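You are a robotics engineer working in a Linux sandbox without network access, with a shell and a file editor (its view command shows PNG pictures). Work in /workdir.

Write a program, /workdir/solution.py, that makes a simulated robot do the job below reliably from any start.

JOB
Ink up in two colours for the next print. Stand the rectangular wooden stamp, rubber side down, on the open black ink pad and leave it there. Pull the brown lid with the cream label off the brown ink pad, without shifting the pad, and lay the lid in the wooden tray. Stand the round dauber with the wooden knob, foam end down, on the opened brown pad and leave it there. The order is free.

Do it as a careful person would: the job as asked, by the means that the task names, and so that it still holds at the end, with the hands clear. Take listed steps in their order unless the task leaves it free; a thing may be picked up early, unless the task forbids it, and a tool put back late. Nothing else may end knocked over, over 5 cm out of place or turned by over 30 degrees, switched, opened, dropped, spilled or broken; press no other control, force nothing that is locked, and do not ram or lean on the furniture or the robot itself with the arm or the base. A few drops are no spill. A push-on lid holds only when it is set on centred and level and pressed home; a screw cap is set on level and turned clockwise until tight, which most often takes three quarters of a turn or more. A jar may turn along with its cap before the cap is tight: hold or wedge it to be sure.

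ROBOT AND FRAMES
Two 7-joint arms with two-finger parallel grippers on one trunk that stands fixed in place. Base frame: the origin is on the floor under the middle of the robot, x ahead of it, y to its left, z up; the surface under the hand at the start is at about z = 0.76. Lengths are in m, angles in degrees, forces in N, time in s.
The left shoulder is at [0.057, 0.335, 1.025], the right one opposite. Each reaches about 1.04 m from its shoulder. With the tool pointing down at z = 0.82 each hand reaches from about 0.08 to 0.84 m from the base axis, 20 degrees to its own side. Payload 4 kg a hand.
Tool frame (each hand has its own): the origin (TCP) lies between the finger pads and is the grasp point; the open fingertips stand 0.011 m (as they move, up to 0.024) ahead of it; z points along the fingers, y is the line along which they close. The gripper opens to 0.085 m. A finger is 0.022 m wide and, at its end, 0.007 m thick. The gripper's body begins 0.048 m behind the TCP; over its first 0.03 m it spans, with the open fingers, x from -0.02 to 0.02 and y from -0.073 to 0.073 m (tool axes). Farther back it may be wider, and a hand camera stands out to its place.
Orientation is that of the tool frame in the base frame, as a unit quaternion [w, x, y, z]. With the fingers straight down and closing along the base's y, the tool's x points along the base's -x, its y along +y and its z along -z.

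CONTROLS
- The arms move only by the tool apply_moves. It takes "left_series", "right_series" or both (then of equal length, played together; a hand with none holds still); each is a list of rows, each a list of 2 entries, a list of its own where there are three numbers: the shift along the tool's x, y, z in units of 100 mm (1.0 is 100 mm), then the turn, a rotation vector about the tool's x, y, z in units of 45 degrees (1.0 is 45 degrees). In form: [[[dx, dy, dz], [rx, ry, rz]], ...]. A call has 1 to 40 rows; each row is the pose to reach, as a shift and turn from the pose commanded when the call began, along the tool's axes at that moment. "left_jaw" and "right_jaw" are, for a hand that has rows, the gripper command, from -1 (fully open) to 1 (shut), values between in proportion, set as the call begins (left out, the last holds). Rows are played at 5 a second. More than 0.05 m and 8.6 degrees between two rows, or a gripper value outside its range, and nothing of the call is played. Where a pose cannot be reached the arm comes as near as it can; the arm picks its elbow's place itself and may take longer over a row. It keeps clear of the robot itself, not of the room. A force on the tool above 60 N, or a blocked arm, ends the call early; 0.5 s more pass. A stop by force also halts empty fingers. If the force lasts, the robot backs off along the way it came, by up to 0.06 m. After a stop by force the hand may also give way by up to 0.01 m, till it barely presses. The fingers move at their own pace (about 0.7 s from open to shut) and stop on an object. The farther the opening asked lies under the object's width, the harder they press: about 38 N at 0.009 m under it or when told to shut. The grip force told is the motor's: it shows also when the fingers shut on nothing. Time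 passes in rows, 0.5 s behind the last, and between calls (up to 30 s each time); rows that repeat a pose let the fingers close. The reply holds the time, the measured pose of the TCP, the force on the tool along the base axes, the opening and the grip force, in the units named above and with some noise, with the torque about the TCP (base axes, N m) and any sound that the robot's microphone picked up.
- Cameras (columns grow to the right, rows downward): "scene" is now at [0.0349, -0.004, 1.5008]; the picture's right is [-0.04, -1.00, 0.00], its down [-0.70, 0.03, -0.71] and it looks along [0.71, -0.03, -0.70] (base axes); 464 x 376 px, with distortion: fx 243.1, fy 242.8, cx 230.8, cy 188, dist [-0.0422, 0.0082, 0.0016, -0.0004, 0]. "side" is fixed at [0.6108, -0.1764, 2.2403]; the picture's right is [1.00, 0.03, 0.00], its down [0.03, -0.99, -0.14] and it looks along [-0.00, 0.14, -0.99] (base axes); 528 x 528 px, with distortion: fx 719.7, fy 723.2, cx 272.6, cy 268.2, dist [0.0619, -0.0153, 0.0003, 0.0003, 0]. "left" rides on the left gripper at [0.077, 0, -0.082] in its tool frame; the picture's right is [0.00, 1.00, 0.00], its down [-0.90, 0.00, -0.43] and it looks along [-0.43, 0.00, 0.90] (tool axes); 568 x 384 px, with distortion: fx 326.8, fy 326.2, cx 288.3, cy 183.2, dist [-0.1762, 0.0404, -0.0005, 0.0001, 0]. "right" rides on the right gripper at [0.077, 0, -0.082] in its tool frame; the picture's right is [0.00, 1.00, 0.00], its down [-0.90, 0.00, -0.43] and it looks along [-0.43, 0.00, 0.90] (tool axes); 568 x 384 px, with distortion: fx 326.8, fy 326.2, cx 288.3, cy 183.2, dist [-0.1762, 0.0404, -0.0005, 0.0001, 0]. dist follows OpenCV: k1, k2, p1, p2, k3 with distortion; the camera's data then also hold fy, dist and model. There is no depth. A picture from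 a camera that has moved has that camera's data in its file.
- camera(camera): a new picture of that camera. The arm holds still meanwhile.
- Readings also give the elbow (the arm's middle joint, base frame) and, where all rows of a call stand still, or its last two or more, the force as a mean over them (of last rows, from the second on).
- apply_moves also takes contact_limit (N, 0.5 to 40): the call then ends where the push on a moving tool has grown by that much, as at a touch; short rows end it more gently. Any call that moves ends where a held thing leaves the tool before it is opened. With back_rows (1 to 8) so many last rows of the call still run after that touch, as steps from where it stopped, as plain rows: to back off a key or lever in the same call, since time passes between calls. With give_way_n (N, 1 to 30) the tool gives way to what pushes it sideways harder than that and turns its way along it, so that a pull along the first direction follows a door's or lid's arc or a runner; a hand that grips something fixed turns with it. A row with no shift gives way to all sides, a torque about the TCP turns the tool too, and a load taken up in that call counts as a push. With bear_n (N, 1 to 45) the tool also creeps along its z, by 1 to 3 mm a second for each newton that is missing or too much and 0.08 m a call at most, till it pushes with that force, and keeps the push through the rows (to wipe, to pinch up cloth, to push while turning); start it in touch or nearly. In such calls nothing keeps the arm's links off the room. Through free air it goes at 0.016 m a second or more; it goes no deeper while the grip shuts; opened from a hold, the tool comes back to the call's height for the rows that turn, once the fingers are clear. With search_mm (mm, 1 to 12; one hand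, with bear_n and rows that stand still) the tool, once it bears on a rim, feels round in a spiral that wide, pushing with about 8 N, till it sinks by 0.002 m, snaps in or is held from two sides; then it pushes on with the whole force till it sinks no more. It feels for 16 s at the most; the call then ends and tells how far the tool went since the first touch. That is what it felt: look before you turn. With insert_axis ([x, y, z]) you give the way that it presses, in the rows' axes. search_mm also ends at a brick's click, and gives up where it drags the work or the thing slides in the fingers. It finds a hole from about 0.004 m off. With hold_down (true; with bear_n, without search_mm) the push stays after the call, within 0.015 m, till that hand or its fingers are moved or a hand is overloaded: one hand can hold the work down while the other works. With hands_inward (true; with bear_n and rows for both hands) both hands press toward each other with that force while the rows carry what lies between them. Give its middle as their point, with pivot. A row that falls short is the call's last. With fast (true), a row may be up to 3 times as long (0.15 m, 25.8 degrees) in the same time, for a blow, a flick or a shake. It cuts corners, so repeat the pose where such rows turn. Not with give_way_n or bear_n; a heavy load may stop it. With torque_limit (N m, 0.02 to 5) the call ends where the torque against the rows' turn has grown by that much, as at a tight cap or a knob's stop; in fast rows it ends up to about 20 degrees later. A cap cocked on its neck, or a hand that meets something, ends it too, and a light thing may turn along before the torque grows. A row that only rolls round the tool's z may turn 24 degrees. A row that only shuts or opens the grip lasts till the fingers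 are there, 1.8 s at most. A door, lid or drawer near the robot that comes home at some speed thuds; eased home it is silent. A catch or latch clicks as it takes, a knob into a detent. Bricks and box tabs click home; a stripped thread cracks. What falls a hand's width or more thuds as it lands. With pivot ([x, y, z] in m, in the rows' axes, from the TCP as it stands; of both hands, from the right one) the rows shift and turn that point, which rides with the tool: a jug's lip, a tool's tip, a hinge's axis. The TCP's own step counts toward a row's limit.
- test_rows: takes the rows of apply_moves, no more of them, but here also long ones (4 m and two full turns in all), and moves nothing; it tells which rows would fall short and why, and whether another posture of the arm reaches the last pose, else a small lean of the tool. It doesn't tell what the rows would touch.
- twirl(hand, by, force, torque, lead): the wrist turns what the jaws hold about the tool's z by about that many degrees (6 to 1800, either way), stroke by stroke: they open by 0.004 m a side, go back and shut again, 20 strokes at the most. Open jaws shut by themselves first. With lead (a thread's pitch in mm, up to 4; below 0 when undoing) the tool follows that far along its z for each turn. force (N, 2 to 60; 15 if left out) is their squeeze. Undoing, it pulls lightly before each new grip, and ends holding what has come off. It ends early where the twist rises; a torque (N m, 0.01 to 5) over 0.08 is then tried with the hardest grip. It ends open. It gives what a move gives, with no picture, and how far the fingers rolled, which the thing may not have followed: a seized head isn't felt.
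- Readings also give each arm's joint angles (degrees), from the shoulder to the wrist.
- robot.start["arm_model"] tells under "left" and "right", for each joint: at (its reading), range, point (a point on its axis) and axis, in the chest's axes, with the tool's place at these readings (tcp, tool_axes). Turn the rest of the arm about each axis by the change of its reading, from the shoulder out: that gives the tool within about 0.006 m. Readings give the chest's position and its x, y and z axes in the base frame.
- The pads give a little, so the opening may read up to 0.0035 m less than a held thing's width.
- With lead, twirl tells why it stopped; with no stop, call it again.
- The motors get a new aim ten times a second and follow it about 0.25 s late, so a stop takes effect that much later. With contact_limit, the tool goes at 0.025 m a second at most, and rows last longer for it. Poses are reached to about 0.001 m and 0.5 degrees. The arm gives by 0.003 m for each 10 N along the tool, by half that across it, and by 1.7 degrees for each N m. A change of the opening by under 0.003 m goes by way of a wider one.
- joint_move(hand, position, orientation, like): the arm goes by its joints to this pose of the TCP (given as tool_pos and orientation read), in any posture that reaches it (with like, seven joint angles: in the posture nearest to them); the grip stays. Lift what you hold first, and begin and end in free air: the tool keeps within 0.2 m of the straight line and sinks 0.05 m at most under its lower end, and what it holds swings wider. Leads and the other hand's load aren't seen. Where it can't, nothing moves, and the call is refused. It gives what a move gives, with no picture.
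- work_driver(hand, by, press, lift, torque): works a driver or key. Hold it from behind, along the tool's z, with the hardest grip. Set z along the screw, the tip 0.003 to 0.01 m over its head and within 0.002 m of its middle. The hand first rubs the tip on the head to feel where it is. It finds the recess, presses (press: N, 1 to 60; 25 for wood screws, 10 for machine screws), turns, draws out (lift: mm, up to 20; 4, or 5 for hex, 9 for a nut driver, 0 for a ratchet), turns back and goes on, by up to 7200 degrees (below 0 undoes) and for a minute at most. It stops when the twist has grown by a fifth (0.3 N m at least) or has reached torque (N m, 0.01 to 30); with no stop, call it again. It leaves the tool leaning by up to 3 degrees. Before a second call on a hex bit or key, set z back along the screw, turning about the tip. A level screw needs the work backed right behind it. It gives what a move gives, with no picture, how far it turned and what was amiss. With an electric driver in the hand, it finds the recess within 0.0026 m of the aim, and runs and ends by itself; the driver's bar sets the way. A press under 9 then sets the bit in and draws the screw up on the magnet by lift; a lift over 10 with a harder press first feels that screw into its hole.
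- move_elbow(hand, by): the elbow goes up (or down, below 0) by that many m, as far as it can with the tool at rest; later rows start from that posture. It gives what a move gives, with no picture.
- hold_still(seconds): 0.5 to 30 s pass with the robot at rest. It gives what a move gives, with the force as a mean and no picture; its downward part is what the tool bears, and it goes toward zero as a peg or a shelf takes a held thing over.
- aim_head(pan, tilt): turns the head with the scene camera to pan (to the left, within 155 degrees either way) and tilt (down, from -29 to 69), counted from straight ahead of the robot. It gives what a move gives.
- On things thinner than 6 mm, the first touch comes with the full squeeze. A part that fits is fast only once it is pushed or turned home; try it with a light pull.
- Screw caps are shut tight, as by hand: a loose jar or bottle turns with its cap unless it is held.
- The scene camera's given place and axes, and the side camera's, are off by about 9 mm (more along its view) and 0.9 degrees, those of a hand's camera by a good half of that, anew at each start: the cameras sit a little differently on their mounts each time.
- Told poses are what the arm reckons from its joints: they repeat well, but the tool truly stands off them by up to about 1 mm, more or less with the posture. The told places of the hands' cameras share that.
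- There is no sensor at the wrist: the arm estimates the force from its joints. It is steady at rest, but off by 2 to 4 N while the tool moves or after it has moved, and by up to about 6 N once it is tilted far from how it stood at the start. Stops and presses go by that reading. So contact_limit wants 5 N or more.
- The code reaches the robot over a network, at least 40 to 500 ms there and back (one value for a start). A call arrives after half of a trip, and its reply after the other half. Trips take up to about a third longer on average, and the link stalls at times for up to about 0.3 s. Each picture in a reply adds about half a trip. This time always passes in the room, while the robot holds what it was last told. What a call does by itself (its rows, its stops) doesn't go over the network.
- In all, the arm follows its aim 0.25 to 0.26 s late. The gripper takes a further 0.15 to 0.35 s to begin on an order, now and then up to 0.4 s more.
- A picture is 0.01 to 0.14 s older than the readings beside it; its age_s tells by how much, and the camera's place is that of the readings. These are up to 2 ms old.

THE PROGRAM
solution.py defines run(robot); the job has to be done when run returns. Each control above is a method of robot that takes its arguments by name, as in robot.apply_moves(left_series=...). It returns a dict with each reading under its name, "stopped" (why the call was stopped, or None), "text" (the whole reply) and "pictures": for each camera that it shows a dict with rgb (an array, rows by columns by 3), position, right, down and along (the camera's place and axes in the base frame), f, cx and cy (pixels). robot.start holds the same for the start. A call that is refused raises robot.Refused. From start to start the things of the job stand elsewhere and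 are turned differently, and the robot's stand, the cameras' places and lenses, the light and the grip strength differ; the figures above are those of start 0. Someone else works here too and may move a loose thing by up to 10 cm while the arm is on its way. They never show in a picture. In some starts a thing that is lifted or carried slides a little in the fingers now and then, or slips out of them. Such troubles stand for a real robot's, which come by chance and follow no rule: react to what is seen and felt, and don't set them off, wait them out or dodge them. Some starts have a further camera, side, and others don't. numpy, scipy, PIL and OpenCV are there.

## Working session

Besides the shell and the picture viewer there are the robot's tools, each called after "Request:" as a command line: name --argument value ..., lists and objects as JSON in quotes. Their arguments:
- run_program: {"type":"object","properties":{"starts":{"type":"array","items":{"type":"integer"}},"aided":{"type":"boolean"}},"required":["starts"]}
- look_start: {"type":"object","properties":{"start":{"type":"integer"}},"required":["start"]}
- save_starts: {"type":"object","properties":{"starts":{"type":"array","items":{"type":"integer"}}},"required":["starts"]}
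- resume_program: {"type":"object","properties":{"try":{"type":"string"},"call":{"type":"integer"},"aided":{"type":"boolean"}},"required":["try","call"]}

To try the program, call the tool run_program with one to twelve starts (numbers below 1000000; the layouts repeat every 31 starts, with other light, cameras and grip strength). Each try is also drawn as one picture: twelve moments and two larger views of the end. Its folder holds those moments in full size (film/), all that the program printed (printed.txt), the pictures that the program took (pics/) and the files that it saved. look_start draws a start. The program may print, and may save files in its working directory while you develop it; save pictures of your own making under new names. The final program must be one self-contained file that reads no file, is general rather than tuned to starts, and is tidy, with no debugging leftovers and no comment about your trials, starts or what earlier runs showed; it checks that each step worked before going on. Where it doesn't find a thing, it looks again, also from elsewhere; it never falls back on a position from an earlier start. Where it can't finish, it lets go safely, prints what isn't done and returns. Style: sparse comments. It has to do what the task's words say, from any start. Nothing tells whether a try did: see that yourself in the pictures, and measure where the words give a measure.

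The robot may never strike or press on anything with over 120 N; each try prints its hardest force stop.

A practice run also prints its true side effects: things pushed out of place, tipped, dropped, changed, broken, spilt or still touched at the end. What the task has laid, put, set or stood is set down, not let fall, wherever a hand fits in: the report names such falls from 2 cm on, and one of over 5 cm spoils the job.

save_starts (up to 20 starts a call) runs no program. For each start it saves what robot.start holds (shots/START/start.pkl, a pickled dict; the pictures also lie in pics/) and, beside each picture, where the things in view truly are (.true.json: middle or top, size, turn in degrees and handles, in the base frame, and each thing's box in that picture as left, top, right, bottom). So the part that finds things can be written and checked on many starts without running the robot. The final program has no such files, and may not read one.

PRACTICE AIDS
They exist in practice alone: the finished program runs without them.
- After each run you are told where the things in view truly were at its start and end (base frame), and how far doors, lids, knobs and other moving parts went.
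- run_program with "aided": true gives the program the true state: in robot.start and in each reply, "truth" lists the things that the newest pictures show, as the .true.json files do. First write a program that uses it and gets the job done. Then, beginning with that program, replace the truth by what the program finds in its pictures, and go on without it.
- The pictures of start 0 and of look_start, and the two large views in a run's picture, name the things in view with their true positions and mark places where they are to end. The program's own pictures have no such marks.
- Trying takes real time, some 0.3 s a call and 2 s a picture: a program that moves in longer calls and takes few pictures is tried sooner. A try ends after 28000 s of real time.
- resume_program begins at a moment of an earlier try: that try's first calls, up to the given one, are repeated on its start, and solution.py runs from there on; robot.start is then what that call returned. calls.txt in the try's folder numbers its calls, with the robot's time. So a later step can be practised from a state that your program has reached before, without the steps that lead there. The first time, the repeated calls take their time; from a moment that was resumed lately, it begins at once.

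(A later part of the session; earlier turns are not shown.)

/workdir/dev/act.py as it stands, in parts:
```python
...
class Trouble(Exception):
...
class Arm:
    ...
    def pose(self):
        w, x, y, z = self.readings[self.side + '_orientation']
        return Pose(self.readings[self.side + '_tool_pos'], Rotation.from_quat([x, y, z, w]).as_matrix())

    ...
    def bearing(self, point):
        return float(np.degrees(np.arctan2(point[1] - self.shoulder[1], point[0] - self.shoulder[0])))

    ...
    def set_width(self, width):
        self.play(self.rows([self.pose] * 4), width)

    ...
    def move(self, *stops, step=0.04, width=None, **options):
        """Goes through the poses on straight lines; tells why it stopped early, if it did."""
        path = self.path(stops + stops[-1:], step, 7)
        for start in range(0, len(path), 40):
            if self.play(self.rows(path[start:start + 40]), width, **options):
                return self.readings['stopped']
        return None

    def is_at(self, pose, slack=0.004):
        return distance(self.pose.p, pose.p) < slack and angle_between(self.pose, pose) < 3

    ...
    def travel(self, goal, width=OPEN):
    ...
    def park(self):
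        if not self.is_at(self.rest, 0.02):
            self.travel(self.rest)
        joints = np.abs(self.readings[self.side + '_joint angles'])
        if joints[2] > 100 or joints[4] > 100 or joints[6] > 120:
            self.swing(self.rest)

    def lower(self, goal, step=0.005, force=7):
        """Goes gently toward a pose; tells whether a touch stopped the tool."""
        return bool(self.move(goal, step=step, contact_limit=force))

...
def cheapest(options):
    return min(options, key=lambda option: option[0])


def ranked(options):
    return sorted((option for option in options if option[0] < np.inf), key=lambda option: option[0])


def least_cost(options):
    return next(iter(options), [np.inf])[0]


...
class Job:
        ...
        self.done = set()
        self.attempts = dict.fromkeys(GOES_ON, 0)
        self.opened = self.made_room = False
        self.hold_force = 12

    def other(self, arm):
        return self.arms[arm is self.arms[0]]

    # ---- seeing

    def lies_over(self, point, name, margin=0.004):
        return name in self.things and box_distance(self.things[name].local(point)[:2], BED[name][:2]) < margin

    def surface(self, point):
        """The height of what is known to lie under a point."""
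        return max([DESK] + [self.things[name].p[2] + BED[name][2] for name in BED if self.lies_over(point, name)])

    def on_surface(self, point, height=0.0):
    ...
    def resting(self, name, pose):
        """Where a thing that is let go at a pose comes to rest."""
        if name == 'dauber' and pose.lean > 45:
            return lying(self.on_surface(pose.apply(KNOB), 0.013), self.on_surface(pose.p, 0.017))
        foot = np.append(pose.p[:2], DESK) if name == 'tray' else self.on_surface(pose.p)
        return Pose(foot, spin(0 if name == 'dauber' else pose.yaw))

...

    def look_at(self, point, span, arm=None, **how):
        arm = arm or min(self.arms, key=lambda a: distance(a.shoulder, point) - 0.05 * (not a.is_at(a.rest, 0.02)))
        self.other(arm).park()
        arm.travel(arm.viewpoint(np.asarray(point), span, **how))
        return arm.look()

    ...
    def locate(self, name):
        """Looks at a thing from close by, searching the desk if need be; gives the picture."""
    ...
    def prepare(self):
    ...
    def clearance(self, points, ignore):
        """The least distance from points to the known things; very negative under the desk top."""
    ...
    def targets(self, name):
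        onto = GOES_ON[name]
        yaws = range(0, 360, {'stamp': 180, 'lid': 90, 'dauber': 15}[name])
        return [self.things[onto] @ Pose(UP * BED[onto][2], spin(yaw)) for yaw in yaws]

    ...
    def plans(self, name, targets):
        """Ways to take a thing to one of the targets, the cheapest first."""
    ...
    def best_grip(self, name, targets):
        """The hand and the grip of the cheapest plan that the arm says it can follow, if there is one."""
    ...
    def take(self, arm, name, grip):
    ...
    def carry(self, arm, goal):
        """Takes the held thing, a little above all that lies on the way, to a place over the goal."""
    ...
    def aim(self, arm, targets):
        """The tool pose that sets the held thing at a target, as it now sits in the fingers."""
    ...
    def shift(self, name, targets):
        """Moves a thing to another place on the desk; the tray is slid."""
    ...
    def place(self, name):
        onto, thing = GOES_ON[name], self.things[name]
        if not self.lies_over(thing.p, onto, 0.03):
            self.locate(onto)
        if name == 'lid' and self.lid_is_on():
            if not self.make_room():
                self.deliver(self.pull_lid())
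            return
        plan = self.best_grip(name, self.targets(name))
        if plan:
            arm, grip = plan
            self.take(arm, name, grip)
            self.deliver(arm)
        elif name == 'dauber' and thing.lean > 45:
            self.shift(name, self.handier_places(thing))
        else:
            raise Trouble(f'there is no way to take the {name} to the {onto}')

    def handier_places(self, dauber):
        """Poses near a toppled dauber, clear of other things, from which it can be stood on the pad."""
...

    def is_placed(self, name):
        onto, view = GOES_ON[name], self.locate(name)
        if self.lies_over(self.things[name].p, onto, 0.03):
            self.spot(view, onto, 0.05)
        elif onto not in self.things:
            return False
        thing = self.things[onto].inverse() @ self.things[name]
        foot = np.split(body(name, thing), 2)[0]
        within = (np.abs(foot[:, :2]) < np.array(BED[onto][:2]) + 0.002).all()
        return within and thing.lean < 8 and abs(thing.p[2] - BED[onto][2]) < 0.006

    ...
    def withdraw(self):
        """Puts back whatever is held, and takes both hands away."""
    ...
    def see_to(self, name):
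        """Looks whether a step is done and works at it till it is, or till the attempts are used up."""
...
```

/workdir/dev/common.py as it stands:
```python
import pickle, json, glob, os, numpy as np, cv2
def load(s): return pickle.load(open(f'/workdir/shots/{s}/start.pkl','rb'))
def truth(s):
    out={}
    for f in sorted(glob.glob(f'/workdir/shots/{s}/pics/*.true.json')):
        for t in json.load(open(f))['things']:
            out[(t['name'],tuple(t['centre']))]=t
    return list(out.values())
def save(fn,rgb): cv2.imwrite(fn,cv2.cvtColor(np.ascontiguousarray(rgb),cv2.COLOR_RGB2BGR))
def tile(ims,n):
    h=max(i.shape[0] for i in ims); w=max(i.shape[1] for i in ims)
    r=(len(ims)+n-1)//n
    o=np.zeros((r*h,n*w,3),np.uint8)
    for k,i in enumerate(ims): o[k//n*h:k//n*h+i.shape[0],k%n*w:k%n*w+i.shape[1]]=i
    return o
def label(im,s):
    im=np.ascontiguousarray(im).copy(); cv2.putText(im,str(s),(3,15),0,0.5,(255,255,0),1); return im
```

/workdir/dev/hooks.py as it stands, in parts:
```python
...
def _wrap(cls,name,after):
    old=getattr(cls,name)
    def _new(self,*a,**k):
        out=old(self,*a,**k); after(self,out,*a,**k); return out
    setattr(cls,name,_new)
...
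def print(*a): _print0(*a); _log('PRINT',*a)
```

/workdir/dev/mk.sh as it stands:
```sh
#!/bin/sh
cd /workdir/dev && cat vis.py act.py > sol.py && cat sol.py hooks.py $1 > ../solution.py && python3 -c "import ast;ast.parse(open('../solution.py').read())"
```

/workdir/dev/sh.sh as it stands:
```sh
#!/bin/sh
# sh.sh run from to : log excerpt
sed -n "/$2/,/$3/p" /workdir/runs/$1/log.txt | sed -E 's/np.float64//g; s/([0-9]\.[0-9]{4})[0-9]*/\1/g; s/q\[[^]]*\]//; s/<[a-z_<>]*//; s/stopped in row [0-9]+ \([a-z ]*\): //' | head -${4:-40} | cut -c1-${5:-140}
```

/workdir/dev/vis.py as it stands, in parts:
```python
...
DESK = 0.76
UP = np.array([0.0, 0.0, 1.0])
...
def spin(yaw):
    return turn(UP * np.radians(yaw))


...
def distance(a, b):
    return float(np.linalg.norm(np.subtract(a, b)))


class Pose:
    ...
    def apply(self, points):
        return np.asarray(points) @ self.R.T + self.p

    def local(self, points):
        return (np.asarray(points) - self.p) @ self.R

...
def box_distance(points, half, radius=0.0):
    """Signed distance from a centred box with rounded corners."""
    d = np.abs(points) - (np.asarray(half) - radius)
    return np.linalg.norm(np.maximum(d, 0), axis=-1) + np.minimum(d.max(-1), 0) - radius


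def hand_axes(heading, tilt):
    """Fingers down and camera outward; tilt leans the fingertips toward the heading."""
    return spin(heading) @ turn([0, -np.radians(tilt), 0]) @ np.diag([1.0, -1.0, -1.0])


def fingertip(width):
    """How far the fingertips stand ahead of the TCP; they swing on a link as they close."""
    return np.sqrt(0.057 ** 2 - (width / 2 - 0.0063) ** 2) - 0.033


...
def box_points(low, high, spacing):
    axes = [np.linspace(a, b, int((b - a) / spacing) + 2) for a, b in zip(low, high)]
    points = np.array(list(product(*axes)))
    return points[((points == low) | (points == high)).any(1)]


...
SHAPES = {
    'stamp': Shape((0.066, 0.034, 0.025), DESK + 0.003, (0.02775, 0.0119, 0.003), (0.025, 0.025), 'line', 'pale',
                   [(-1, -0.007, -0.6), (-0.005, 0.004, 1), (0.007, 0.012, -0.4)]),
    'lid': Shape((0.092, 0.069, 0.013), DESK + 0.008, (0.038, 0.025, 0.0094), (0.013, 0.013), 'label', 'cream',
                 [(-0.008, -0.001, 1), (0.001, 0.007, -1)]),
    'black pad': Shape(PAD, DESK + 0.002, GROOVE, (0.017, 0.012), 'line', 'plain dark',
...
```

Request:
run_program --starts '[310000,310002,310004,310008,310010,310012,310014,310016,310018,310020,310022,310025]'

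```text
start 310000: the program ran to its end; ended at 308 s after 164 calls; force stops 0; side effects: none; picture: runs/027_start310000/film.png
truly, at the start (base frame, m): wooden stamp middle [0.815, 0.183, 0.776], turned -90.0 degrees; black ink pad middle [0.859, -0.009, 0.771], turned -74.0 degrees; sepia ink pad middle [0.59, 0.0, 0.768], turned 0.0 degrees; tray for finished cards middle [0.599, 0.341, 0.772], turned 164.0 degrees; ink dauber middle [0.481, -0.329, 0.795], turned -6.0 degrees; ink pad lid middle [0.59, 0.0, 0.775], turned 0.0 degrees; pink ledger card middle [0.816, 0.183, 0.763], turned -82.0 degrees; square acrylic block middle [0.752, -0.022, 0.77], turned -77.0 degrees; long lettering stamp middle [0.752, -0.022, 0.764], turned 103.0 degrees; scrap paper sheet middle [0.856, 0.222, 0.763], its own corners [[0.722, 0.369, 0.763], [0.765, 0.046, 0.763], [0.989, 0.076, 0.763], [0.946, 0.399, 0.763]], 100% lying open; ink pad lid middle [0.814, -0.128, 0.766], turned -4.0 degrees; white tag middle [0.74, -0.46, 0.76], turned -96.0 degrees
truly, at the end (base frame, m): wooden stamp middle [0.859, -0.012, 0.792], turned -74.0 degrees; black ink pad middle [0.859, -0.01, 0.771], turned -74.0 degrees; sepia ink pad middle [0.59, 0.002, 0.768], turned 0.0 degrees; tray for finished cards middle [0.599, 0.341, 0.772], turned 164.0 degrees; ink dauber middle [0.589, 0.0, 0.812], turned 23.0 degrees; ink pad lid middle [0.599, 0.341, 0.771], turned -16.0 degrees; white tag middle [0.74, -0.46, 0.76], turned -96.0 degrees; heat tool cord middle [0.662, -0.646, 0.765]; kraft backing card middle [0.735, -0.6, 0.76], turned -86.0 degrees; heat tool middle [0.86, -0.458, 0.788], turned -90.0 degrees
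All three steps are done.

start 310002: the program ran to its end; ended at 373 s after 218 calls; force stops 0; side effects: none; picture: runs/027_start310002/film.png
truly, at the start (base frame, m): wooden stamp middle [0.816, 0.133, 0.776], turned -90.0 degrees; black ink pad middle [0.872, -0.062, 0.771], turned -97.0 degrees; sepia ink pad middle [0.59, -0.05, 0.768], turned 0.0 degrees; tray for finished cards middle [0.517, 0.241, 0.772], turned -128.0 degrees; ink dauber middle [0.715, -0.396, 0.795], turned 92.0 degrees; ink pad lid middle [0.59, -0.05, 0.775], turned 0.0 degrees; white tag middle [0.74, -0.51, 0.76], turned -96.0 degrees; ink pad lid middle [0.814, -0.178, 0.766], turned -4.0 degrees; square acrylic block middle [0.752, -0.072, 0.77], turned -77.0 degrees; long lettering stamp middle [0.752, -0.072, 0.764], turned 103.0 degrees; heat tool switch middle [0.86, -0.521, 0.82], slid to 0.0 (shut 0.0, open 0.012); heat tool middle [0.86, -0.508, 0.788], turned -90.0 degrees
truly, at the end (base frame, m): wooden stamp middle [0.872, -0.064, 0.792], turned -97.0 degrees; black ink pad middle [0.872, -0.062, 0.771], turned -97.0 degrees; sepia ink pad middle [0.589, -0.048, 0.768], turned 0.0 degrees; tray for finished cards middle [0.587, 0.24, 0.772], turned -128.0 degrees; ink dauber middle [0.589, -0.049, 0.812], turned 122.0 degrees; ink pad lid middle [0.586, 0.239, 0.771], turned -38.0 degrees; white tag middle [0.74, -0.51, 0.76], turned -96.0 degrees; heat tool cord middle [0.662, -0.696, 0.765]; kraft backing card middle [0.735, -0.65, 0.76], turned -86.0 degrees; heat tool switch middle [0.86, -0.521, 0.82], slid to 0.0 (shut 0.0, open 0.012)
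truly, parts that move: heat tool switch slides from 0 (shut) to 12 (open) mm: 0 at the start, 0 to 0 on the way, 0 at the end
lid: the lid slipped out of the fingers
All three steps are done.

start 310004: the program ran to its end; ended at 262 s after 160 calls; force stops 0; side effects: none; picture: runs/027_start310004/film.png
truly, at the start (base frame, m): wooden stamp middle [0.765, 0.183, 0.776], turned -90.0 degrees; black ink pad middle [0.809, -0.009, 0.771], turned -74.0 degrees; sepia ink pad middle [0.54, 0.0, 0.768], turned 0.0 degrees; tray for finished cards middle [0.495, 0.215, 0.772], turned -25.0 degrees; ink dauber middle [0.473, -0.197, 0.795], turned 10.0 degrees; ink pad lid middle [0.54, 0.0, 0.775], turned 0.0 degrees; white tag middle [0.69, -0.46, 0.76], turned -96.0 degrees; ink pad lid middle [0.764, -0.128, 0.766], turned -4.0 degrees; square acrylic block middle [0.702, -0.021, 0.77], turned -77.0 degrees; pink ledger card middle [0.765, 0.183, 0.763], turned -82.0 degrees; long lettering stamp middle [0.702, -0.021, 0.764], turned 103.0 degrees; scrap paper sheet middle [0.805, 0.223, 0.763], its own corners [[0.672, 0.369, 0.763], [0.715, 0.046, 0.763], [0.939, 0.076, 0.763], [0.896, 0.399, 0.763]], 100% lying open; heat tool switch middle [0.81, -0.471, 0.82], slid to 0.0 (shut 0.0, open 0.012)
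truly, at the end (base frame, m): wooden stamp middle [0.808, -0.01, 0.792], turned -73.0 degrees; black ink pad middle [0.81, -0.01, 0.771], turned -74.0 degrees; sepia ink pad middle [0.54, 0.002, 0.768], turned 1.0 degrees; tray for finished cards middle [0.495, 0.215, 0.772], turned -25.0 degrees; ink dauber middle [0.539, 0.002, 0.812], turned 27.0 degrees; ink pad lid middle [0.494, 0.214, 0.771], turned -25.0 degrees; white tag middle [0.69, -0.46, 0.76], turned -96.0 degrees; heat tool cord middle [0.612, -0.646, 0.765]; kraft backing card middle [0.685, -0.6, 0.76], turned -86.0 degrees; heat tool switch middle [0.81, -0.471, 0.82], slid to 0.0 (shut 0.0, open 0.012); heat tool middle [0.81, -0.458, 0.788], turned -90.0 degrees
truly, parts that move: heat tool switch slides from 0 (shut) to 12 (open) mm: 0 at the start, 0 to 0 on the way, 0 at the end
All three steps are done.

start 310008: the program ran to its end; ended at 299 s after 183 calls; force stops 0; side effects: none; picture: runs/027_start310008/film.png
truly, at the start (base frame, m): wooden stamp middle [0.815, 0.183, 0.776], turned -90.0 degrees; black ink pad middle [0.859, -0.009, 0.771], turned -74.0 degrees; sepia ink pad middle [0.59, 0.0, 0.768], turned 0.0 degrees; tray for finished cards middle [0.543, 0.181, 0.772], turned 106.0 degrees; ink dauber middle [0.455, -0.221, 0.795], turned 105.0 degrees; ink pad lid middle [0.59, 0.0, 0.775], turned 0.0 degrees; pink ledger card middle [0.815, 0.183, 0.763], turned -82.0 degrees; square acrylic block middle [0.752, -0.021, 0.77], turned -77.0 degrees; scrap paper sheet middle [0.855, 0.223, 0.763], its own corners [[0.722, 0.369, 0.763], [0.765, 0.046, 0.763], [0.989, 0.076, 0.763], [0.946, 0.399, 0.763]], 100% lying open; long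 lettering stamp middle [0.752, -0.021, 0.764], turned 103.0 degrees; ink pad lid middle [0.814, -0.128, 0.766], turned -4.0 degrees; white tag middle [0.74, -0.46, 0.76], turned -96.0 degrees
truly, at the end (base frame, m): wooden stamp middle [0.863, -0.008, 0.792], turned -73.0 degrees; black ink pad middle [0.859, -0.009, 0.771], turned -73.0 degrees; sepia ink pad middle [0.589, 0.003, 0.768], turned 0.0 degrees; tray for finished cards middle [0.541, 0.193, 0.772], turned 105.0 degrees; ink dauber middle [0.588, 0.001, 0.812], turned 120.0 degrees; ink pad lid middle [0.544, 0.179, 0.771], turned 16.0 degrees; white tag middle [0.74, -0.46, 0.76], turned -96.0 degrees; heat tool cord middle [0.662, -0.646, 0.765]; kraft backing card middle [0.735, -0.6, 0.76], turned -86.0 degrees; heat tool switch middle [0.86, -0.471, 0.82], slid to 0.0 (shut 0.0, open 0.012); heat tool middle [0.86, -0.458, 0.788], turned -90.0 degrees
truly, parts that move: heat tool switch slides from 0 (shut) to 12 (open) mm: 0 at the start, 0 to 0 on the way, 0 at the end
stamp: the stamp slipped out of the fingers
All three steps are done.

start 310010: the program ran to its end; ended at 313 s after 183 calls; force stops 0; side effects: none; picture: runs/027_start310010/film.png
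truly, at the start (base frame, m): wooden stamp middle [0.815, 0.183, 0.776], turned -90.0 degrees; black ink pad middle [0.859, -0.009, 0.771], turned -74.0 degrees; sepia ink pad middle [0.59, 0.0, 0.768], turned 0.0 degrees; tray for finished cards middle [0.628, 0.262, 0.772], turned -97.0 degrees; ink dauber middle [0.559, -0.247, 0.795], turned 134.0 degrees; ink pad lid middle [0.59, 0.0, 0.775], turned 0.0 degrees; white tag middle [0.74, -0.46, 0.76], turned -96.0 degrees
truly, at the end (base frame, m): wooden stamp middle [0.86, -0.01, 0.792], turned -73.0 degrees; black ink pad middle [0.86, -0.009, 0.771], turned -74.0 degrees; sepia ink pad middle [0.588, 0.0, 0.768], turned 0.0 degrees; tray for finished cards middle [0.628, 0.262, 0.772], turned -97.0 degrees; ink dauber middle [0.587, 0.0, 0.812], turned 149.0 degrees; ink pad lid middle [0.628, 0.261, 0.771], turned -7.0 degrees; white tag middle [0.74, -0.46, 0.76], turned -96.0 degrees; heat tool cord middle [0.662, -0.646, 0.765]; kraft backing card middle [0.735, -0.6, 0.76], turned -86.0 degrees; heat tool middle [0.86, -0.458, 0.788], turned -90.0 degrees
truly, parts that move: heat tool switch slides from 0 (shut) to 12 (open) mm: 0 at the start, 0 to 0 on the way, 0 at the end
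stamp: the stamp slipped out of the fingers
All three steps are done.

start 310012: the program ran to its end; ended at 286 s after 173 calls; force stops 0; side effects: none; picture: runs/027_start310012/film.png
truly, at the start (base frame, m): wooden stamp middle [0.765, 0.183, 0.776], turned -90.0 degrees; black ink pad middle [0.809, -0.009, 0.771], turned -74.0 degrees; sepia ink pad middle [0.54, 0.0, 0.768], turned 0.0 degrees; tray for finished cards middle [0.474, 0.148, 0.772], turned -18.0 degrees; ink dauber middle [0.465, -0.326, 0.795], turned -43.0 degrees; ink pad lid middle [0.54, 0.0, 0.775], turned 0.0 degrees; square acrylic block middle [0.702, -0.021, 0.77], turned -77.0 degrees; long lettering stamp middle [0.702, -0.021, 0.764], turned 103.0 degrees; ink pad lid middle [0.764, -0.128, 0.766], turned -4.0 degrees; white tag middle [0.69, -0.46, 0.76], turned -96.0 degrees; long acrylic block middle [0.87, -0.25, 0.765], turned -6.0 degrees; grey pear stamp middle [0.89, -0.095, 0.765], turned -90.0 degrees; small monogram stamp middle [0.878, -0.049, 0.764], turned -106.0 degrees
truly, at the end (base frame, m): wooden stamp middle [0.81, -0.01, 0.792], turned -73.0 degrees; black ink pad middle [0.81, -0.009, 0.771], turned -73.0 degrees; sepia ink pad middle [0.54, 0.002, 0.768], turned 0.0 degrees; tray for finished cards middle [0.509, 0.221, 0.772], turned -20.0 degrees; ink dauber middle [0.538, 0.001, 0.812], turned -14.0 degrees; ink pad lid middle [0.51, 0.219, 0.771], turned -20.0 degrees; white tag middle [0.69, -0.46, 0.76], turned -96.0 degrees; heat tool cord middle [0.612, -0.646, 0.765]; kraft backing card middle [0.685, -0.6, 0.76], turned -86.0 degrees; heat tool middle [0.81, -0.458, 0.788], turned -90.0 degrees
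lid: the tray is no longer under the hand
All three steps are done.

start 310014: the program ran to its end; ended at 245 s after 158 calls; force stops 0; side effects: none; picture: runs/027_start310014/film.png
truly, at the start (base frame, m): wooden stamp middle [0.765, 0.183, 0.776], turned -90.0 degrees; black ink pad middle [0.809, -0.009, 0.771], turned -74.0 degrees; sepia ink pad middle [0.54, 0.0, 0.768], turned 0.0 degrees; tray for finished cards middle [0.478, 0.334, 0.772], turned -77.0 degrees; ink dauber middle [0.402, -0.261, 0.795], turned 158.0 degrees; ink pad lid middle [0.54, 0.0, 0.775], turned 0.0 degrees; white tag middle [0.69, -0.46, 0.76], turned -96.0 degrees; ink pad lid middle [0.764, -0.128, 0.766], turned -4.0 degrees; square acrylic block middle [0.702, -0.022, 0.77], turned -77.0 degrees; long lettering stamp middle [0.702, -0.022, 0.764], turned 103.0 degrees
truly, at the end (base frame, m): wooden stamp middle [0.809, -0.01, 0.792], turned -74.0 degrees; black ink pad middle [0.81, -0.01, 0.771], turned -73.0 degrees; sepia ink pad middle [0.539, 0.0, 0.768], turned 0.0 degrees; tray for finished cards middle [0.478, 0.334, 0.772], turned -77.0 degrees; ink dauber middle [0.538, 0.0, 0.812], turned 173.0 degrees; ink pad lid middle [0.478, 0.333, 0.771], turned 13.0 degrees; white tag middle [0.69, -0.46, 0.76], turned -96.0 degrees; heat tool cord middle [0.612, -0.646, 0.765]; kraft backing card middle [0.685, -0.6, 0.76], turned -86.0 degrees; heat tool switch middle [0.81, -0.471, 0.82], slid to 0.0 (shut 0.0, open 0.012); heat tool middle [0.81, -0.458, 0.788], turned -90.0 degrees
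truly, parts that move: heat tool switch slides from 0 (shut) to 12 (open) mm: 0 at the start, 0 to 0 on the way, 0 at the end
All three steps are done.

start 310016: the program ran to its end; ended at 247 s after 159 calls; force stops 0; side effects: none; picture: runs/027_start310016/film.png
truly, at the start (base frame, m): wooden stamp middle [0.715, 0.183, 0.776], turned -90.0 degrees; black ink pad middle [0.759, -0.009, 0.771], turned -74.0 degrees; sepia ink pad middle [0.49, 0.0, 0.768], turned 0.0 degrees; tray for finished cards middle [0.499, 0.389, 0.772], turned 161.0 degrees; ink dauber middle [0.441, -0.132, 0.795], turned -18.0 degrees; ink pad lid middle [0.49, 0.0, 0.775], turned 0.0 degrees; pink ledger card middle [0.715, 0.183, 0.763], turned -82.0 degrees; scrap paper sheet middle [0.755, 0.223, 0.763], its own corners [[0.622, 0.369, 0.763], [0.665, 0.046, 0.763], [0.889, 0.076, 0.763], [0.846, 0.399, 0.763]], 100% lying open; ink pad lid middle [0.714, -0.128, 0.766], turned -4.0 degrees; square acrylic block middle [0.652, -0.021, 0.77], turned -77.0 degrees; long lettering stamp middle [0.652, -0.021, 0.764], turned 103.0 degrees; white tag middle [0.64, -0.46, 0.76], turned -96.0 degrees; craft mat middle [0.848, 0.216, 0.761], turned -90.0 degrees; long acrylic block middle [0.82, -0.25, 0.765], turned -6.0 degrees; heat tool middle [0.76, -0.458, 0.788], turned -90.0 degrees
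truly, at the end (base frame, m): wooden stamp middle [0.759, -0.01, 0.792], turned -74.0 degrees; black ink pad middle [0.759, -0.009, 0.771], turned -74.0 degrees; sepia ink pad middle [0.49, -0.001, 0.768], turned 0.0 degrees; tray for finished cards middle [0.499, 0.389, 0.772], turned 161.0 degrees; ink dauber middle [0.489, 0.0, 0.812], turned -4.0 degrees; ink pad lid middle [0.498, 0.388, 0.771], turned -19.0 degrees; white tag middle [0.64, -0.46, 0.76], turned -96.0 degrees; heat tool switch middle [0.76, -0.471, 0.82], slid to 0.0 (shut 0.0, open 0.012); heat tool cord middle [0.562, -0.646, 0.765]; kraft backing card middle [0.635, -0.6, 0.76], turned -86.0 degrees; heat tool middle [0.76, -0.458, 0.788], turned -90.0 degrees; pink ledger card middle [0.716, 0.184, 0.763], turned -82.0 degrees; scrap paper sheet middle [0.756, 0.223, 0.763], its own corners [[0.622, 0.369, 0.763], [0.665, 0.046, 0.763], [0.889, 0.076, 0.763], [0.846, 0.399, 0.763]], 100% lying open; heat tool plug middle [0.795, -0.673, 0.835], turned 180.0 degrees
truly, parts that move: heat tool switch slides from 0 (shut) to 12 (open) mm: 0 at the start, 0 to 0 on the way, 0 at the end
All three steps are done.

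start 310018: the program ran to its end; ended at 275 s after 168 calls; force stops 0; side effects: none; picture: runs/027_start310018/film.png
truly, at the start (base frame, m): wooden stamp middle [0.765, 0.133, 0.776], turned -90.0 degrees; black ink pad middle [0.809, -0.059, 0.771], turned -74.0 degrees; sepia ink pad middle [0.54, -0.05, 0.768], turned 0.0 degrees; tray for finished cards middle [0.471, 0.362, 0.772], turned -82.0 degrees; ink dauber middle [0.666, -0.375, 0.795], turned 88.0 degrees; ink pad lid middle [0.54, -0.05, 0.775], turned 0.0 degrees; pink ledger card middle [0.765, 0.133, 0.763], turned -82.0 degrees; scrap paper sheet middle [0.806, 0.172, 0.763], its own corners [[0.672, 0.319, 0.763], [0.715, -0.004, 0.763], [0.939, 0.026, 0.763], [0.896, 0.349, 0.763]], 100% lying open; square acrylic block middle [0.702, -0.072, 0.77], turned -77.0 degrees; long lettering stamp middle [0.702, -0.072, 0.764], turned 103.0 degrees; white tag middle [0.69, -0.51, 0.76], turned -96.0 degrees; ink pad lid middle [0.764, -0.178, 0.766], turned -4.0 degrees
truly, at the end (base frame, m): wooden stamp middle [0.808, -0.059, 0.792], turned -74.0 degrees; black ink pad middle [0.81, -0.06, 0.771], turned -74.0 degrees; sepia ink pad middle [0.539, -0.051, 0.768], turned 0.0 degrees; tray for finished cards middle [0.471, 0.362, 0.772], turned -82.0 degrees; ink dauber middle [0.539, -0.051, 0.812], turned 113.0 degrees; ink pad lid middle [0.471, 0.36, 0.771], turned 9.0 degrees; white tag middle [0.69, -0.51, 0.76], turned -96.0 degrees; heat tool switch middle [0.81, -0.521, 0.82], slid to 0.0 (shut 0.0, open 0.012); heat tool cord middle [0.612, -0.696, 0.765]; kraft backing card middle [0.685, -0.65, 0.76], turned -86.0 degrees; heat tool middle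 [0.81, -0.508, 0.788], turned -90.0 degrees; ink pad lid middle [0.764, -0.178, 0.766], turned -4.0 degrees
truly, parts that move: heat tool switch slides from 0 (shut) to 12 (open) mm: 0 at the start, 0 to 0 on the way, 0 at the end
All three steps are done.

start 310020: the program ran to its end; ended at 290 s after 176 calls; force stops 0; side effects: none; picture: runs/027_start310020/film.png
truly, at the start (base frame, m): wooden stamp middle [0.765, 0.183, 0.776], turned -90.0 degrees; black ink pad middle [0.809, -0.009, 0.771], turned -74.0 degrees; sepia ink pad middle [0.54, 0.0, 0.768], turned 0.0 degrees; tray for finished cards middle [0.526, 0.186, 0.772], turned 30.0 degrees; ink dauber middle [0.675, -0.362, 0.795], turned -100.0 degrees; ink pad lid middle [0.54, 0.0, 0.775], turned 0.0 degrees; ink pad lid middle [0.764, -0.128, 0.766], turned -4.0 degrees; white tag middle [0.69, -0.46, 0.76], turned -96.0 degrees; square acrylic block middle [0.702, -0.022, 0.77], turned -77.0 degrees; long lettering stamp middle [0.702, -0.022, 0.764], turned 103.0 degrees
truly, at the end (base frame, m): wooden stamp middle [0.809, -0.01, 0.792], turned -74.0 degrees; black ink pad middle [0.81, -0.009, 0.771], turned -74.0 degrees; sepia ink pad middle [0.538, 0.001, 0.768], turned 0.0 degrees; tray for finished cards middle [0.526, 0.186, 0.772], turned 30.0 degrees; ink dauber middle [0.536, 0.0, 0.812], turned -69.0 degrees; white tag middle [0.69, -0.46, 0.76], turned -96.0 degrees; ink pad lid middle [0.525, 0.186, 0.771], turned -60.0 degrees; heat tool cord middle [0.612, -0.646, 0.765]; kraft backing card middle [0.685, -0.6, 0.76], turned -86.0 degrees; heat tool switch middle [0.81, -0.471, 0.82], slid to 0.0 (shut 0.0, open 0.012); heat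 tool middle [0.81, -0.458, 0.788], turned -90.0 degrees
truly, parts that move: heat tool switch slides from 0 (shut) to 12 (open) mm: 0 at the start, 0 to 0 on the way, 0 at the end
stamp: the stamp slipped out of the fingers
All three steps are done.

start 310022: the program ran to its end; ended at 264 s after 162 calls; force stops 0; side effects: none; picture: runs/027_start310022/film.png
truly, at the start (base frame, m): wooden stamp middle [0.765, 0.183, 0.776], turned -90.0 degrees; black ink pad middle [0.809, -0.009, 0.771], turned -74.0 degrees; sepia ink pad middle [0.54, 0.0, 0.768], turned 0.0 degrees; tray for finished cards middle [0.501, 0.206, 0.772], turned 6.0 degrees; ink dauber middle [0.756, -0.224, 0.795], turned -98.0 degrees; white tag middle [0.69, -0.46, 0.76], turned -96.0 degrees; ink pad lid middle [0.54, 0.0, 0.775], turned 0.0 degrees; ink pad lid middle [0.764, -0.128, 0.766], turned -4.0 degrees; heat tool switch middle [0.81, -0.471, 0.82], slid to 0.0 (shut 0.0, open 0.012); square acrylic block middle [0.702, -0.021, 0.77], turned -77.0 degrees; long lettering stamp middle [0.702, -0.021, 0.764], turned 103.0 degrees; heat tool middle [0.81, -0.458, 0.788], turned -90.0 degrees; long acrylic block middle [0.87, -0.25, 0.765], turned -6.0 degrees; kraft backing card middle [0.685, -0.6, 0.76], turned -86.0 degrees; heat tool cord middle [0.612, -0.646, 0.765]
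truly, at the end (base frame, m): wooden stamp middle [0.81, -0.009, 0.792], turned -73.0 degrees; black ink pad middle [0.81, -0.009, 0.771], turned -73.0 degrees; sepia ink pad middle [0.539, 0.001, 0.768], turned 0.0 degrees; tray for finished cards middle [0.501, 0.206, 0.772], turned 6.0 degrees; ink dauber middle [0.538, 0.0, 0.812], turned -83.0 degrees; ink pad lid middle [0.501, 0.205, 0.771], turned 7.0 degrees; white tag middle [0.69, -0.46, 0.76], turned -96.0 degrees; heat tool cord middle [0.612, -0.646, 0.765]; kraft backing card middle [0.685, -0.6, 0.76], turned -86.0 degrees; heat tool switch middle [0.81, -0.471, 0.82], slid to 0.0 (shut 0.0, open 0.012); heat tool middle [0.81, -0.458, 0.788], turned -90.0 degrees
truly, parts that move: heat tool switch slides from 0 (shut) to 12 (open) mm: 0 at the start, 0 to 0 on the way, 0 at the end
All three steps are done.

start 310025: the program ran to its end; ended at 285 s after 169 calls; force stops 0; side effects: none; picture: runs/027_start310025/film.png
truly, at the start (base frame, m): wooden stamp middle [0.765, 0.133, 0.776], turned -90.0 degrees; black ink pad middle [0.809, -0.059, 0.771], turned -74.0 degrees; sepia ink pad middle [0.54, -0.05, 0.768], turned 0.0 degrees; tray for finished cards middle [0.484, 0.291, 0.772], turned 137.0 degrees; ink dauber middle [0.396, -0.249, 0.795], turned -126.0 degrees; ink pad lid middle [0.54, -0.05, 0.775], turned 0.0 degrees; ink pad lid middle [0.764, -0.178, 0.766], turned -4.0 degrees; square acrylic block middle [0.702, -0.072, 0.77], turned -77.0 degrees; long lettering stamp middle [0.702, -0.072, 0.764], turned 103.0 degrees; white tag middle [0.69, -0.51, 0.76], turned -96.0 degrees
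truly, at the end (base frame, m): wooden stamp middle [0.808, -0.06, 0.792], turned -73.0 degrees; black ink pad middle [0.81, -0.06, 0.771], turned -74.0 degrees; sepia ink pad middle [0.538, -0.05, 0.768], turned 0.0 degrees; tray for finished cards middle [0.484, 0.291, 0.772], turned 137.0 degrees; ink dauber middle [0.537, -0.05, 0.812], turned -111.0 degrees; ink pad lid middle [0.482, 0.29, 0.771], turned 46.0 degrees; white tag middle [0.69, -0.51, 0.76], turned -96.0 degrees; heat tool cord middle [0.612, -0.696, 0.765]; heat tool switch middle [0.81, -0.521, 0.82], slid to 0.0 (shut 0.0, open 0.012); kraft backing card middle [0.685, -0.65, 0.76], turned -86.0 degrees; heat tool middle [0.81, -0.508, 0.788], turned -90.0 degrees
truly, parts that move: heat tool switch slides from 0 (shut) to 12 (open) mm: 0 at the start, 0 to 0 on the way, 0 at the end
All three steps are done.
```

```bash
cd /workdir/dev; cp ../solution.py final_v1.py; ./mk.sh
```

```text
(no output)
```

Request:
run_program --starts '[310008,310002]' --aided true

```text
start 310008: the program ran to its end; ended at 293 s after 182 calls; force stops 0; side effects: none; picture: runs/028_start310008/film.png
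truly, at the start (base frame, m): wooden stamp middle [0.815, 0.183, 0.776], turned -90.0 degrees; black ink pad middle [0.859, -0.009, 0.771], turned -74.0 degrees; sepia ink pad middle [0.59, 0.0, 0.768], turned 0.0 degrees; tray for finished cards middle [0.543, 0.181, 0.772], turned 106.0 degrees; ink dauber middle [0.455, -0.221, 0.795], turned 105.0 degrees; ink pad lid middle [0.59, 0.0, 0.775], turned 0.0 degrees; pink ledger card middle [0.815, 0.183, 0.763], turned -82.0 degrees; square acrylic block middle [0.752, -0.021, 0.77], turned -77.0 degrees; scrap paper sheet middle [0.855, 0.223, 0.763], its own corners [[0.722, 0.369, 0.763], [0.765, 0.046, 0.763], [0.989, 0.076, 0.763], [0.946, 0.399, 0.763]], 100% lying open; long lettering stamp middle [0.752, -0.021, 0.764], turned 103.0 degrees; ink pad lid middle [0.814, -0.128, 0.766], turned -4.0 degrees; white tag middle [0.74, -0.46, 0.76], turned -96.0 degrees
truly, at the end (base frame, m): wooden stamp middle [0.86, -0.01, 0.792], turned -73.0 degrees; black ink pad middle [0.86, -0.01, 0.771], turned -73.0 degrees; sepia ink pad middle [0.589, 0.001, 0.768], turned 0.0 degrees; tray for finished cards middle [0.543, 0.181, 0.772], turned 107.0 degrees; ink dauber middle [0.589, 0.001, 0.812], turned 120.0 degrees; ink pad lid middle [0.543, 0.179, 0.771], turned 16.0 degrees; white tag middle [0.74, -0.46, 0.76], turned -96.0 degrees; heat tool cord middle [0.662, -0.646, 0.765]; kraft backing card middle [0.735, -0.6, 0.76], turned -86.0 degrees; heat tool switch middle [0.86, -0.471, 0.82], slid to 0.0 (shut 0.0, open 0.012)
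truly, parts that move: heat tool switch slides from 0 (shut) to 12 (open) mm: 0 at the start, 0 to 0 on the way, 0 at the end
stamp: the stamp slipped out of the fingers
All three steps are done.

start 310002: the program ran to its end; ended at 285 s after 171 calls; force stops 0; side effects: none; picture: runs/028_start310002/film.png
truly, at the start (base frame, m): wooden stamp middle [0.816, 0.133, 0.776], turned -90.0 degrees; black ink pad middle [0.872, -0.062, 0.771], turned -97.0 degrees; sepia ink pad middle [0.59, -0.05, 0.768], turned 0.0 degrees; tray for finished cards middle [0.517, 0.241, 0.772], turned -128.0 degrees; ink dauber middle [0.715, -0.396, 0.795], turned 92.0 degrees; ink pad lid middle [0.59, -0.05, 0.775], turned 0.0 degrees; white tag middle [0.74, -0.51, 0.76], turned -96.0 degrees; ink pad lid middle [0.814, -0.178, 0.766], turned -4.0 degrees; square acrylic block middle [0.752, -0.072, 0.77], turned -77.0 degrees; long lettering stamp middle [0.752, -0.072, 0.764], turned 103.0 degrees; heat tool switch middle [0.86, -0.521, 0.82], slid to 0.0 (shut 0.0, open 0.012); heat tool middle [0.86, -0.508, 0.788], turned -90.0 degrees
truly, at the end (base frame, m): wooden stamp middle [0.871, -0.064, 0.792], turned -97.0 degrees; black ink pad middle [0.872, -0.063, 0.771], turned -97.0 degrees; sepia ink pad middle [0.59, -0.049, 0.768], turned 0.0 degrees; tray for finished cards middle [0.517, 0.241, 0.772], turned -128.0 degrees; ink dauber middle [0.586, -0.05, 0.812], turned 122.0 degrees; ink pad lid middle [0.518, 0.24, 0.771], turned -38.0 degrees; white tag middle [0.74, -0.51, 0.76], turned -96.0 degrees; heat tool cord middle [0.662, -0.696, 0.765]; kraft backing card middle [0.735, -0.65, 0.76], turned -86.0 degrees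; heat tool switch middle [0.86, -0.521, 0.82], slid to 0.0 (shut 0.0, open 0.012)
truly, parts that move: heat tool switch slides from 0 (shut) to 12 (open) mm: 0 at the start, 0 to 0 on the way, 0 at the end
All three steps are done.
```

```bash
cd /workdir/dev; for s in 310008 310002; do echo == $s; grep -E "tray|^GRIP (hold|lid|shif)|PRINT|TOUCH lid" ../runs/028_start$s/log.txt | sed -E 's/np.float64//g; s/<[a-z_<]*$//' | cut -c1-130; done; ./sh.sh 028_start310008 "swing . t.*t60" "GRIP hold" 14 130
```

```text
== 310008
SPOT 12 tray True [0.5422, 0.1793, 0.76] y-74.0 l0.0 [0.94] prepare
PRINT stamp: the stamp slipped out of the fingers
SPOT 29 tray True [0.5422, 0.1803, 0.76] y-73.8 l0.0 [1.0] look_close
GRIP hold right [-0.012, 0.0, 0.0207] y0.0 l130.0 [0.068, 0.079, 0.642]
GRIP lid left [0.025, 0.0, 0.0211] y0.0 l170.0 [0.068, 0.079, 0.117]
SPOT 34 tray True [0.5422, 0.1803, 0.76] y-73.8 l0.0 [0.68, 0.14, 0.11, 0.13, 0.0, 0.39] target_is_there
TOUCH lid -0.8
SPOT 36 tray True [0.5428, 0.1808, 0.76] y-73.6 l0.0 [0.96] is_placed
SPOT 45 tray True [0.5429, 0.1805, 0.76] y-73.7 l0.0 [0.97] is_placed
PRINT All three steps are done.
== 310002
SPOT 12 tray True [0.5177, 0.2399, 0.76] y52.0 l0.0 [0.89, 0.17, 0.13, 0.17, 0.17] prepare
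SPOT 26 tray True [0.5169, 0.2399, 0.76] y52.2 l0.0 [0.94] look_close
GRIP hold right [-0.025, 0.0, 0.0194] y0.0 l120.0 [0.068, 0.079, 0.107]
GRIP lid left [0.009, 0.0, 0.0195] y0.0 l180.0 [0.068, 0.079, 0.352]
SPOT 31 tray True [0.5169, 0.2399, 0.76] y52.2 l0.0 [0.71, 0.33, 0.0, 0.06, 0.66, 0.37] target_is_there
TOUCH lid -0.3
SPOT 33 tray True [0.5164, 0.2404, 0.76] y52.2 l0.0 [0.94] is_placed
SPOT 42 tray True [0.5165, 0.2406, 0.76] y52.2 l0.0 [0.95] is_placed
PRINT All three steps are done.
```

```bash
cd /workdir/runs; head -c 600 027_start310008/calls.txt; echo; ls 027_start310008/pics | wc -l; ls 027_start310008/pics | grep png | tr '\n' ' '; echo; ls 027_start310002/pics | grep png | tr '\n' ' '; ls 027_start310008/film
```

```text
1 1.0 s apply_moves
2 8.4 s joint_move
3 9.4 s apply_moves
4 16.3 s joint_move
5 16.4 s camera
6 16.5 s camera
7 19.0 s apply_moves
8 19.1 s camera
9 21.9 s apply_moves
10 22.0 s camera
11 24.1 s apply_moves
12 24.2 s camera
13 27.7 s apply_moves
14 27.8 s camera
15 33.1 s apply_moves
16 33.2 s camera
17 36.2 s apply_moves
18 36.3 s camera
19 40.0 s apply_moves
20 43.6 s apply_moves
21 43.7 s camera
22 47.2 s apply_moves
23 47.3 s camera
24 52.6 s apply_moves
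25 52.7 s camera
26 56.0 s apply_moves
27 56.1 s camera
28 59.4 s apply_moves
29 61.8 s apply_moves
30 61.9 s camera
31 66.3 s apply_mov
100
000_left.png 000_right.png 000_scene.png 000_side.png 007_left.png 008_right.png 010_left.png 013_left.png 015_left.png 018_left.png 021_left.png 023_left.png 027_right.png 030_right.png 033_right.png 035_right.png 039_left.png 043_right.png 047_left.png 051_right.png 055_left.png 058_left.png 061_left.png 066_left.png 076_left.png 079_left.png 082_left.png 087_left.png 092_left.png 097_left.png 111_right.png 113_right.png 117_left.png 123_right.png 126_right.png 137_left.png 141_left.png 155_left.png 160_left.png 175_left.png 178_right.png 180_right.png 183_right.png 188_right.png 193_right.png 197_right.png 208_left.png 211_left.png 213_left.png 215_left.png 
000_left.png 000_right.png 000_scene.png 000_side.png 007_left.png 008_right.png 010_left.png 013_left.png 015_left.png 018_left.png 021_left.png 023_left.png 027_right.png 030_right.png 033_right.png 035_right.png 039_left.png 043_right.png 047_left.png 051_right.png 055_left.png 059_right.png 063_left.png 067_right.png 071_left.png 075_right.png 079_left.png 083_right.png 087_left.png 090_right.png 094_left.png 098_right.png 102_left.png 107_left.png 112_left.png 117_left.png 131_right.png 133_right.png 136_left.png 142_right.png 145_right.png 151_left.png 156_left.png 177_left.png 179_left.png 181_left.png 183_left.png 186_left.png 191_left.png 196_left.png 200_left.png 213_left.png 216_right.png 219_right.png 222_right.png 226_right.png 231_right.png 236_right.png 246_right.png 249_right.png 252_left.png 254_left.png 00_0s.png
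01_22s.png
02_40s.png
03_59s.png
04_80s.png
05_99s.png
06_128s.png
07_153s.png
08_186s.png
09_218s.png
10_259s.png
11_299s.png
```

```bash
cd /workdir/dev; cat > q4.py <<'P'
import sys,cv2,glob
from common import save,tile,label
ims=[]
for a in sys.argv[3:]:
    d,ix=a.split(':')
    for n in ix.split(','):
        f=glob.glob(f'/workdir/runs/{d}/pics/{int(n):03d}_*.png')[0]
        k=float(sys.argv[2]); ims.append(label(cv2.resize(cv2.imread(f)[...,::-1].copy(),None,fx=k,fy=k,interpolation=cv2.INTER_AREA),f'{d[-6:]} {n}'))
save('/workdir/dev/sheet.png',tile(ims,int(sys.argv[1])))
P
python3 q4.py 4 0.6 027_start310008:117,123,126,137,141,155,160,175 027_start310002:136,151,156,177,179,181,183,186
```

```text
(no output)
```

View /workdir/dev/sheet.png

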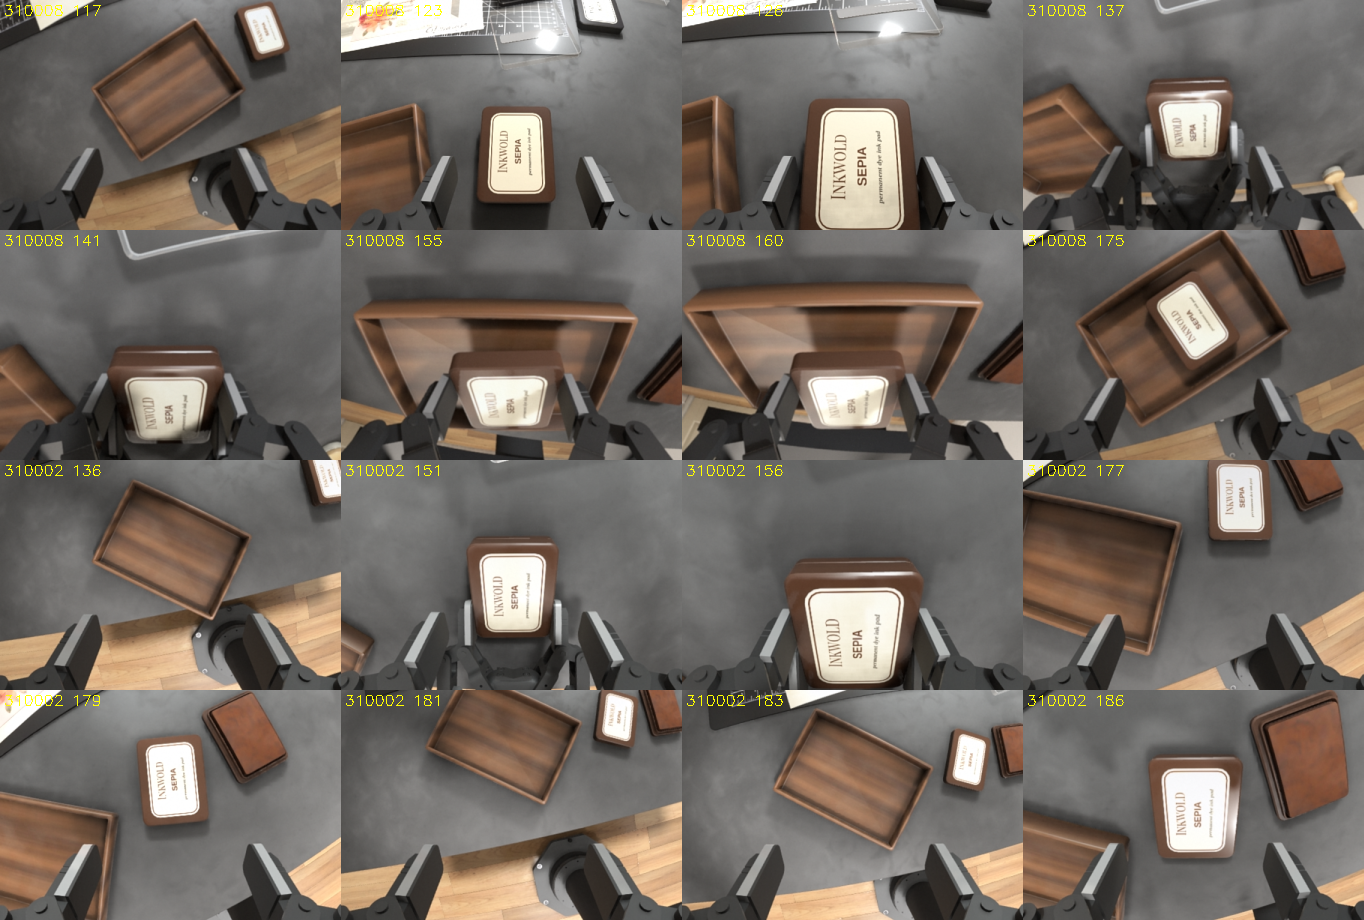

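```bash
cd /workdir/dev; cp act.py act_v3.py; python3 - <<'P'
s=open('act.py').read()
s=s.replace('''    def look_at(self, point, span, arm=None, **how):
        arm = arm or min(self.arms, key=lambda a: distance(a.shoulder, point) - 0.05 * (not a.is_at(a.rest, 0.02)))
''','''    def look_at(self, point, span, arm=None, **how):
        arm = arm or self.nearer_arm(point)
''')
s=s.replace('''    # ---- seeing
''','''    def nearer_arm(self, point):
        return min(self.arms, key=lambda a: distance(a.shoulder, point) - 0.05 * (not a.is_at(a.rest, 0.02)))

    # ---- seeing
''')
s=s.replace('''            self.shift(name, self.handier_places(thing))
        else:
''','''            self.shift(name, self.handier_places(thing))
        elif name == 'lid':
            self.drag_lid(self.way_out(thing))
        else:
''')
s=s.replace('''    def is_placed(self, name):
''','''    def way_out(self, lid):
        """The shift, never uphill, that takes a hemmed-in lid to where the fingers fit round it."""
        size, options = np.array(SHAPES['lid'].size), []
        points = box_points(-size / 2, size / 2, 0.01) + UP * (size[2] / 2 + 0.002)
        for yaw, length in product(range(0, 360, 30), (0.02, 0.04, 0.06)):
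            way = spin(yaw)[:, 0] * length
            place = self.things['lid'] = self.resting('lid', lid + way)
            if spin(yaw)[:, 0] @ lid.R[:, 2] > -0.05 and self.clearance(place.apply(points), ['lid']) > 0.003:
                options.append((least_cost(self.plans('lid', self.targets('lid'))) + 60 * length, way))
        self.things['lid'] = lid
        if not ranked(options):
            raise Trouble('there is no room to take the lid')
        return cheapest(options)[1]

    def drag_lid(self, way):
        """Slides the lid under the shut fingertips."""
        top = self.things['lid'].apply(UP * SHAPES['lid'].size[2])
        arm = self.nearer_arm(top)
        touch = Pose(top + UP * fingertip(0), hand_axes(arm.bearing(top), 0))
        self.other(arm).park()
        arm.travel(touch + UP * 0.02, 0)
        if not arm.lower(touch - UP * 0.01, step=0.002, force=5):
            raise Trouble('the lid is no longer under the hand')
        arm.move(arm.pose + way, step=0.003, bear_n=5)
        arm.move(arm.pose + UP * 0.03, step=0.01)
        self.things['lid'] = self.resting('lid', self.things['lid'] + way)

    def is_placed(self, name):
''')
open('act.py','w').write(s)
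P
cat > x9.py <<'P'

_wrap(Job,'drag_lid',lambda s,o,way:print('  drag',np.round(way,3).tolist()))
def run(robot):
    job=Job(robot); job.prepare(); job.see_to('lid')
    def tr(*n): return [(x['name'][:4],x['centre'],x['tilt']) for x in robot.camera(camera='scene')['truth'] if x['name'] in n and abs(x['centre'][0]-job.things['brown pad'].p[0])<0.17]
    pad,tray=job.things['brown pad'],job.things['tray']
    line=np.linspace(pad.p,tray.p,300); rim=next(p for p in line if box_distance(tray.local(p)[:2],(0.1,0.07))<0)
    u=(tray.p-pad.p)/distance(tray.p,pad.p)
    for k,(p,yaw) in enumerate([(pad.p+u*0.048,0),(pad.p+u*0.076,3),(pad.p+u*0.06,20),(rim-u*0.04,10),(rim-u*0.015,-20),(rim+u*0.015,30)]):
        try:
            job.locate('lid')
            tg=[Pose((*p[:2],DESK+0.026),spin(yaw+y)) for y in (0,180)]
            arm,grip=job.best_grip('lid',tg); job.take(arm,'lid',grip)
            g=job.aim(arm,tg); job.carry(arm,g); job.things['lid']=job.resting('lid',arm.pose@arm.load.held)
            arm.set_width(0.085); arm.load=None
        except (Trouble,robot.Refused,TypeError) as e:
            print('X',e)
        job.withdraw()
        print('CASE',k,tr('ink pad lid'))
        job.attempts['lid']=4; job.see_to('lid')
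        print(' ->','lid' in job.done,job.attempts['lid']-4,[c[1][:2] for c in tr('sepia ink pad','tray for finished cards')])
        if 'lid' not in job.done: break
P
./mk.sh x9.py
```

```text
(no output)
```

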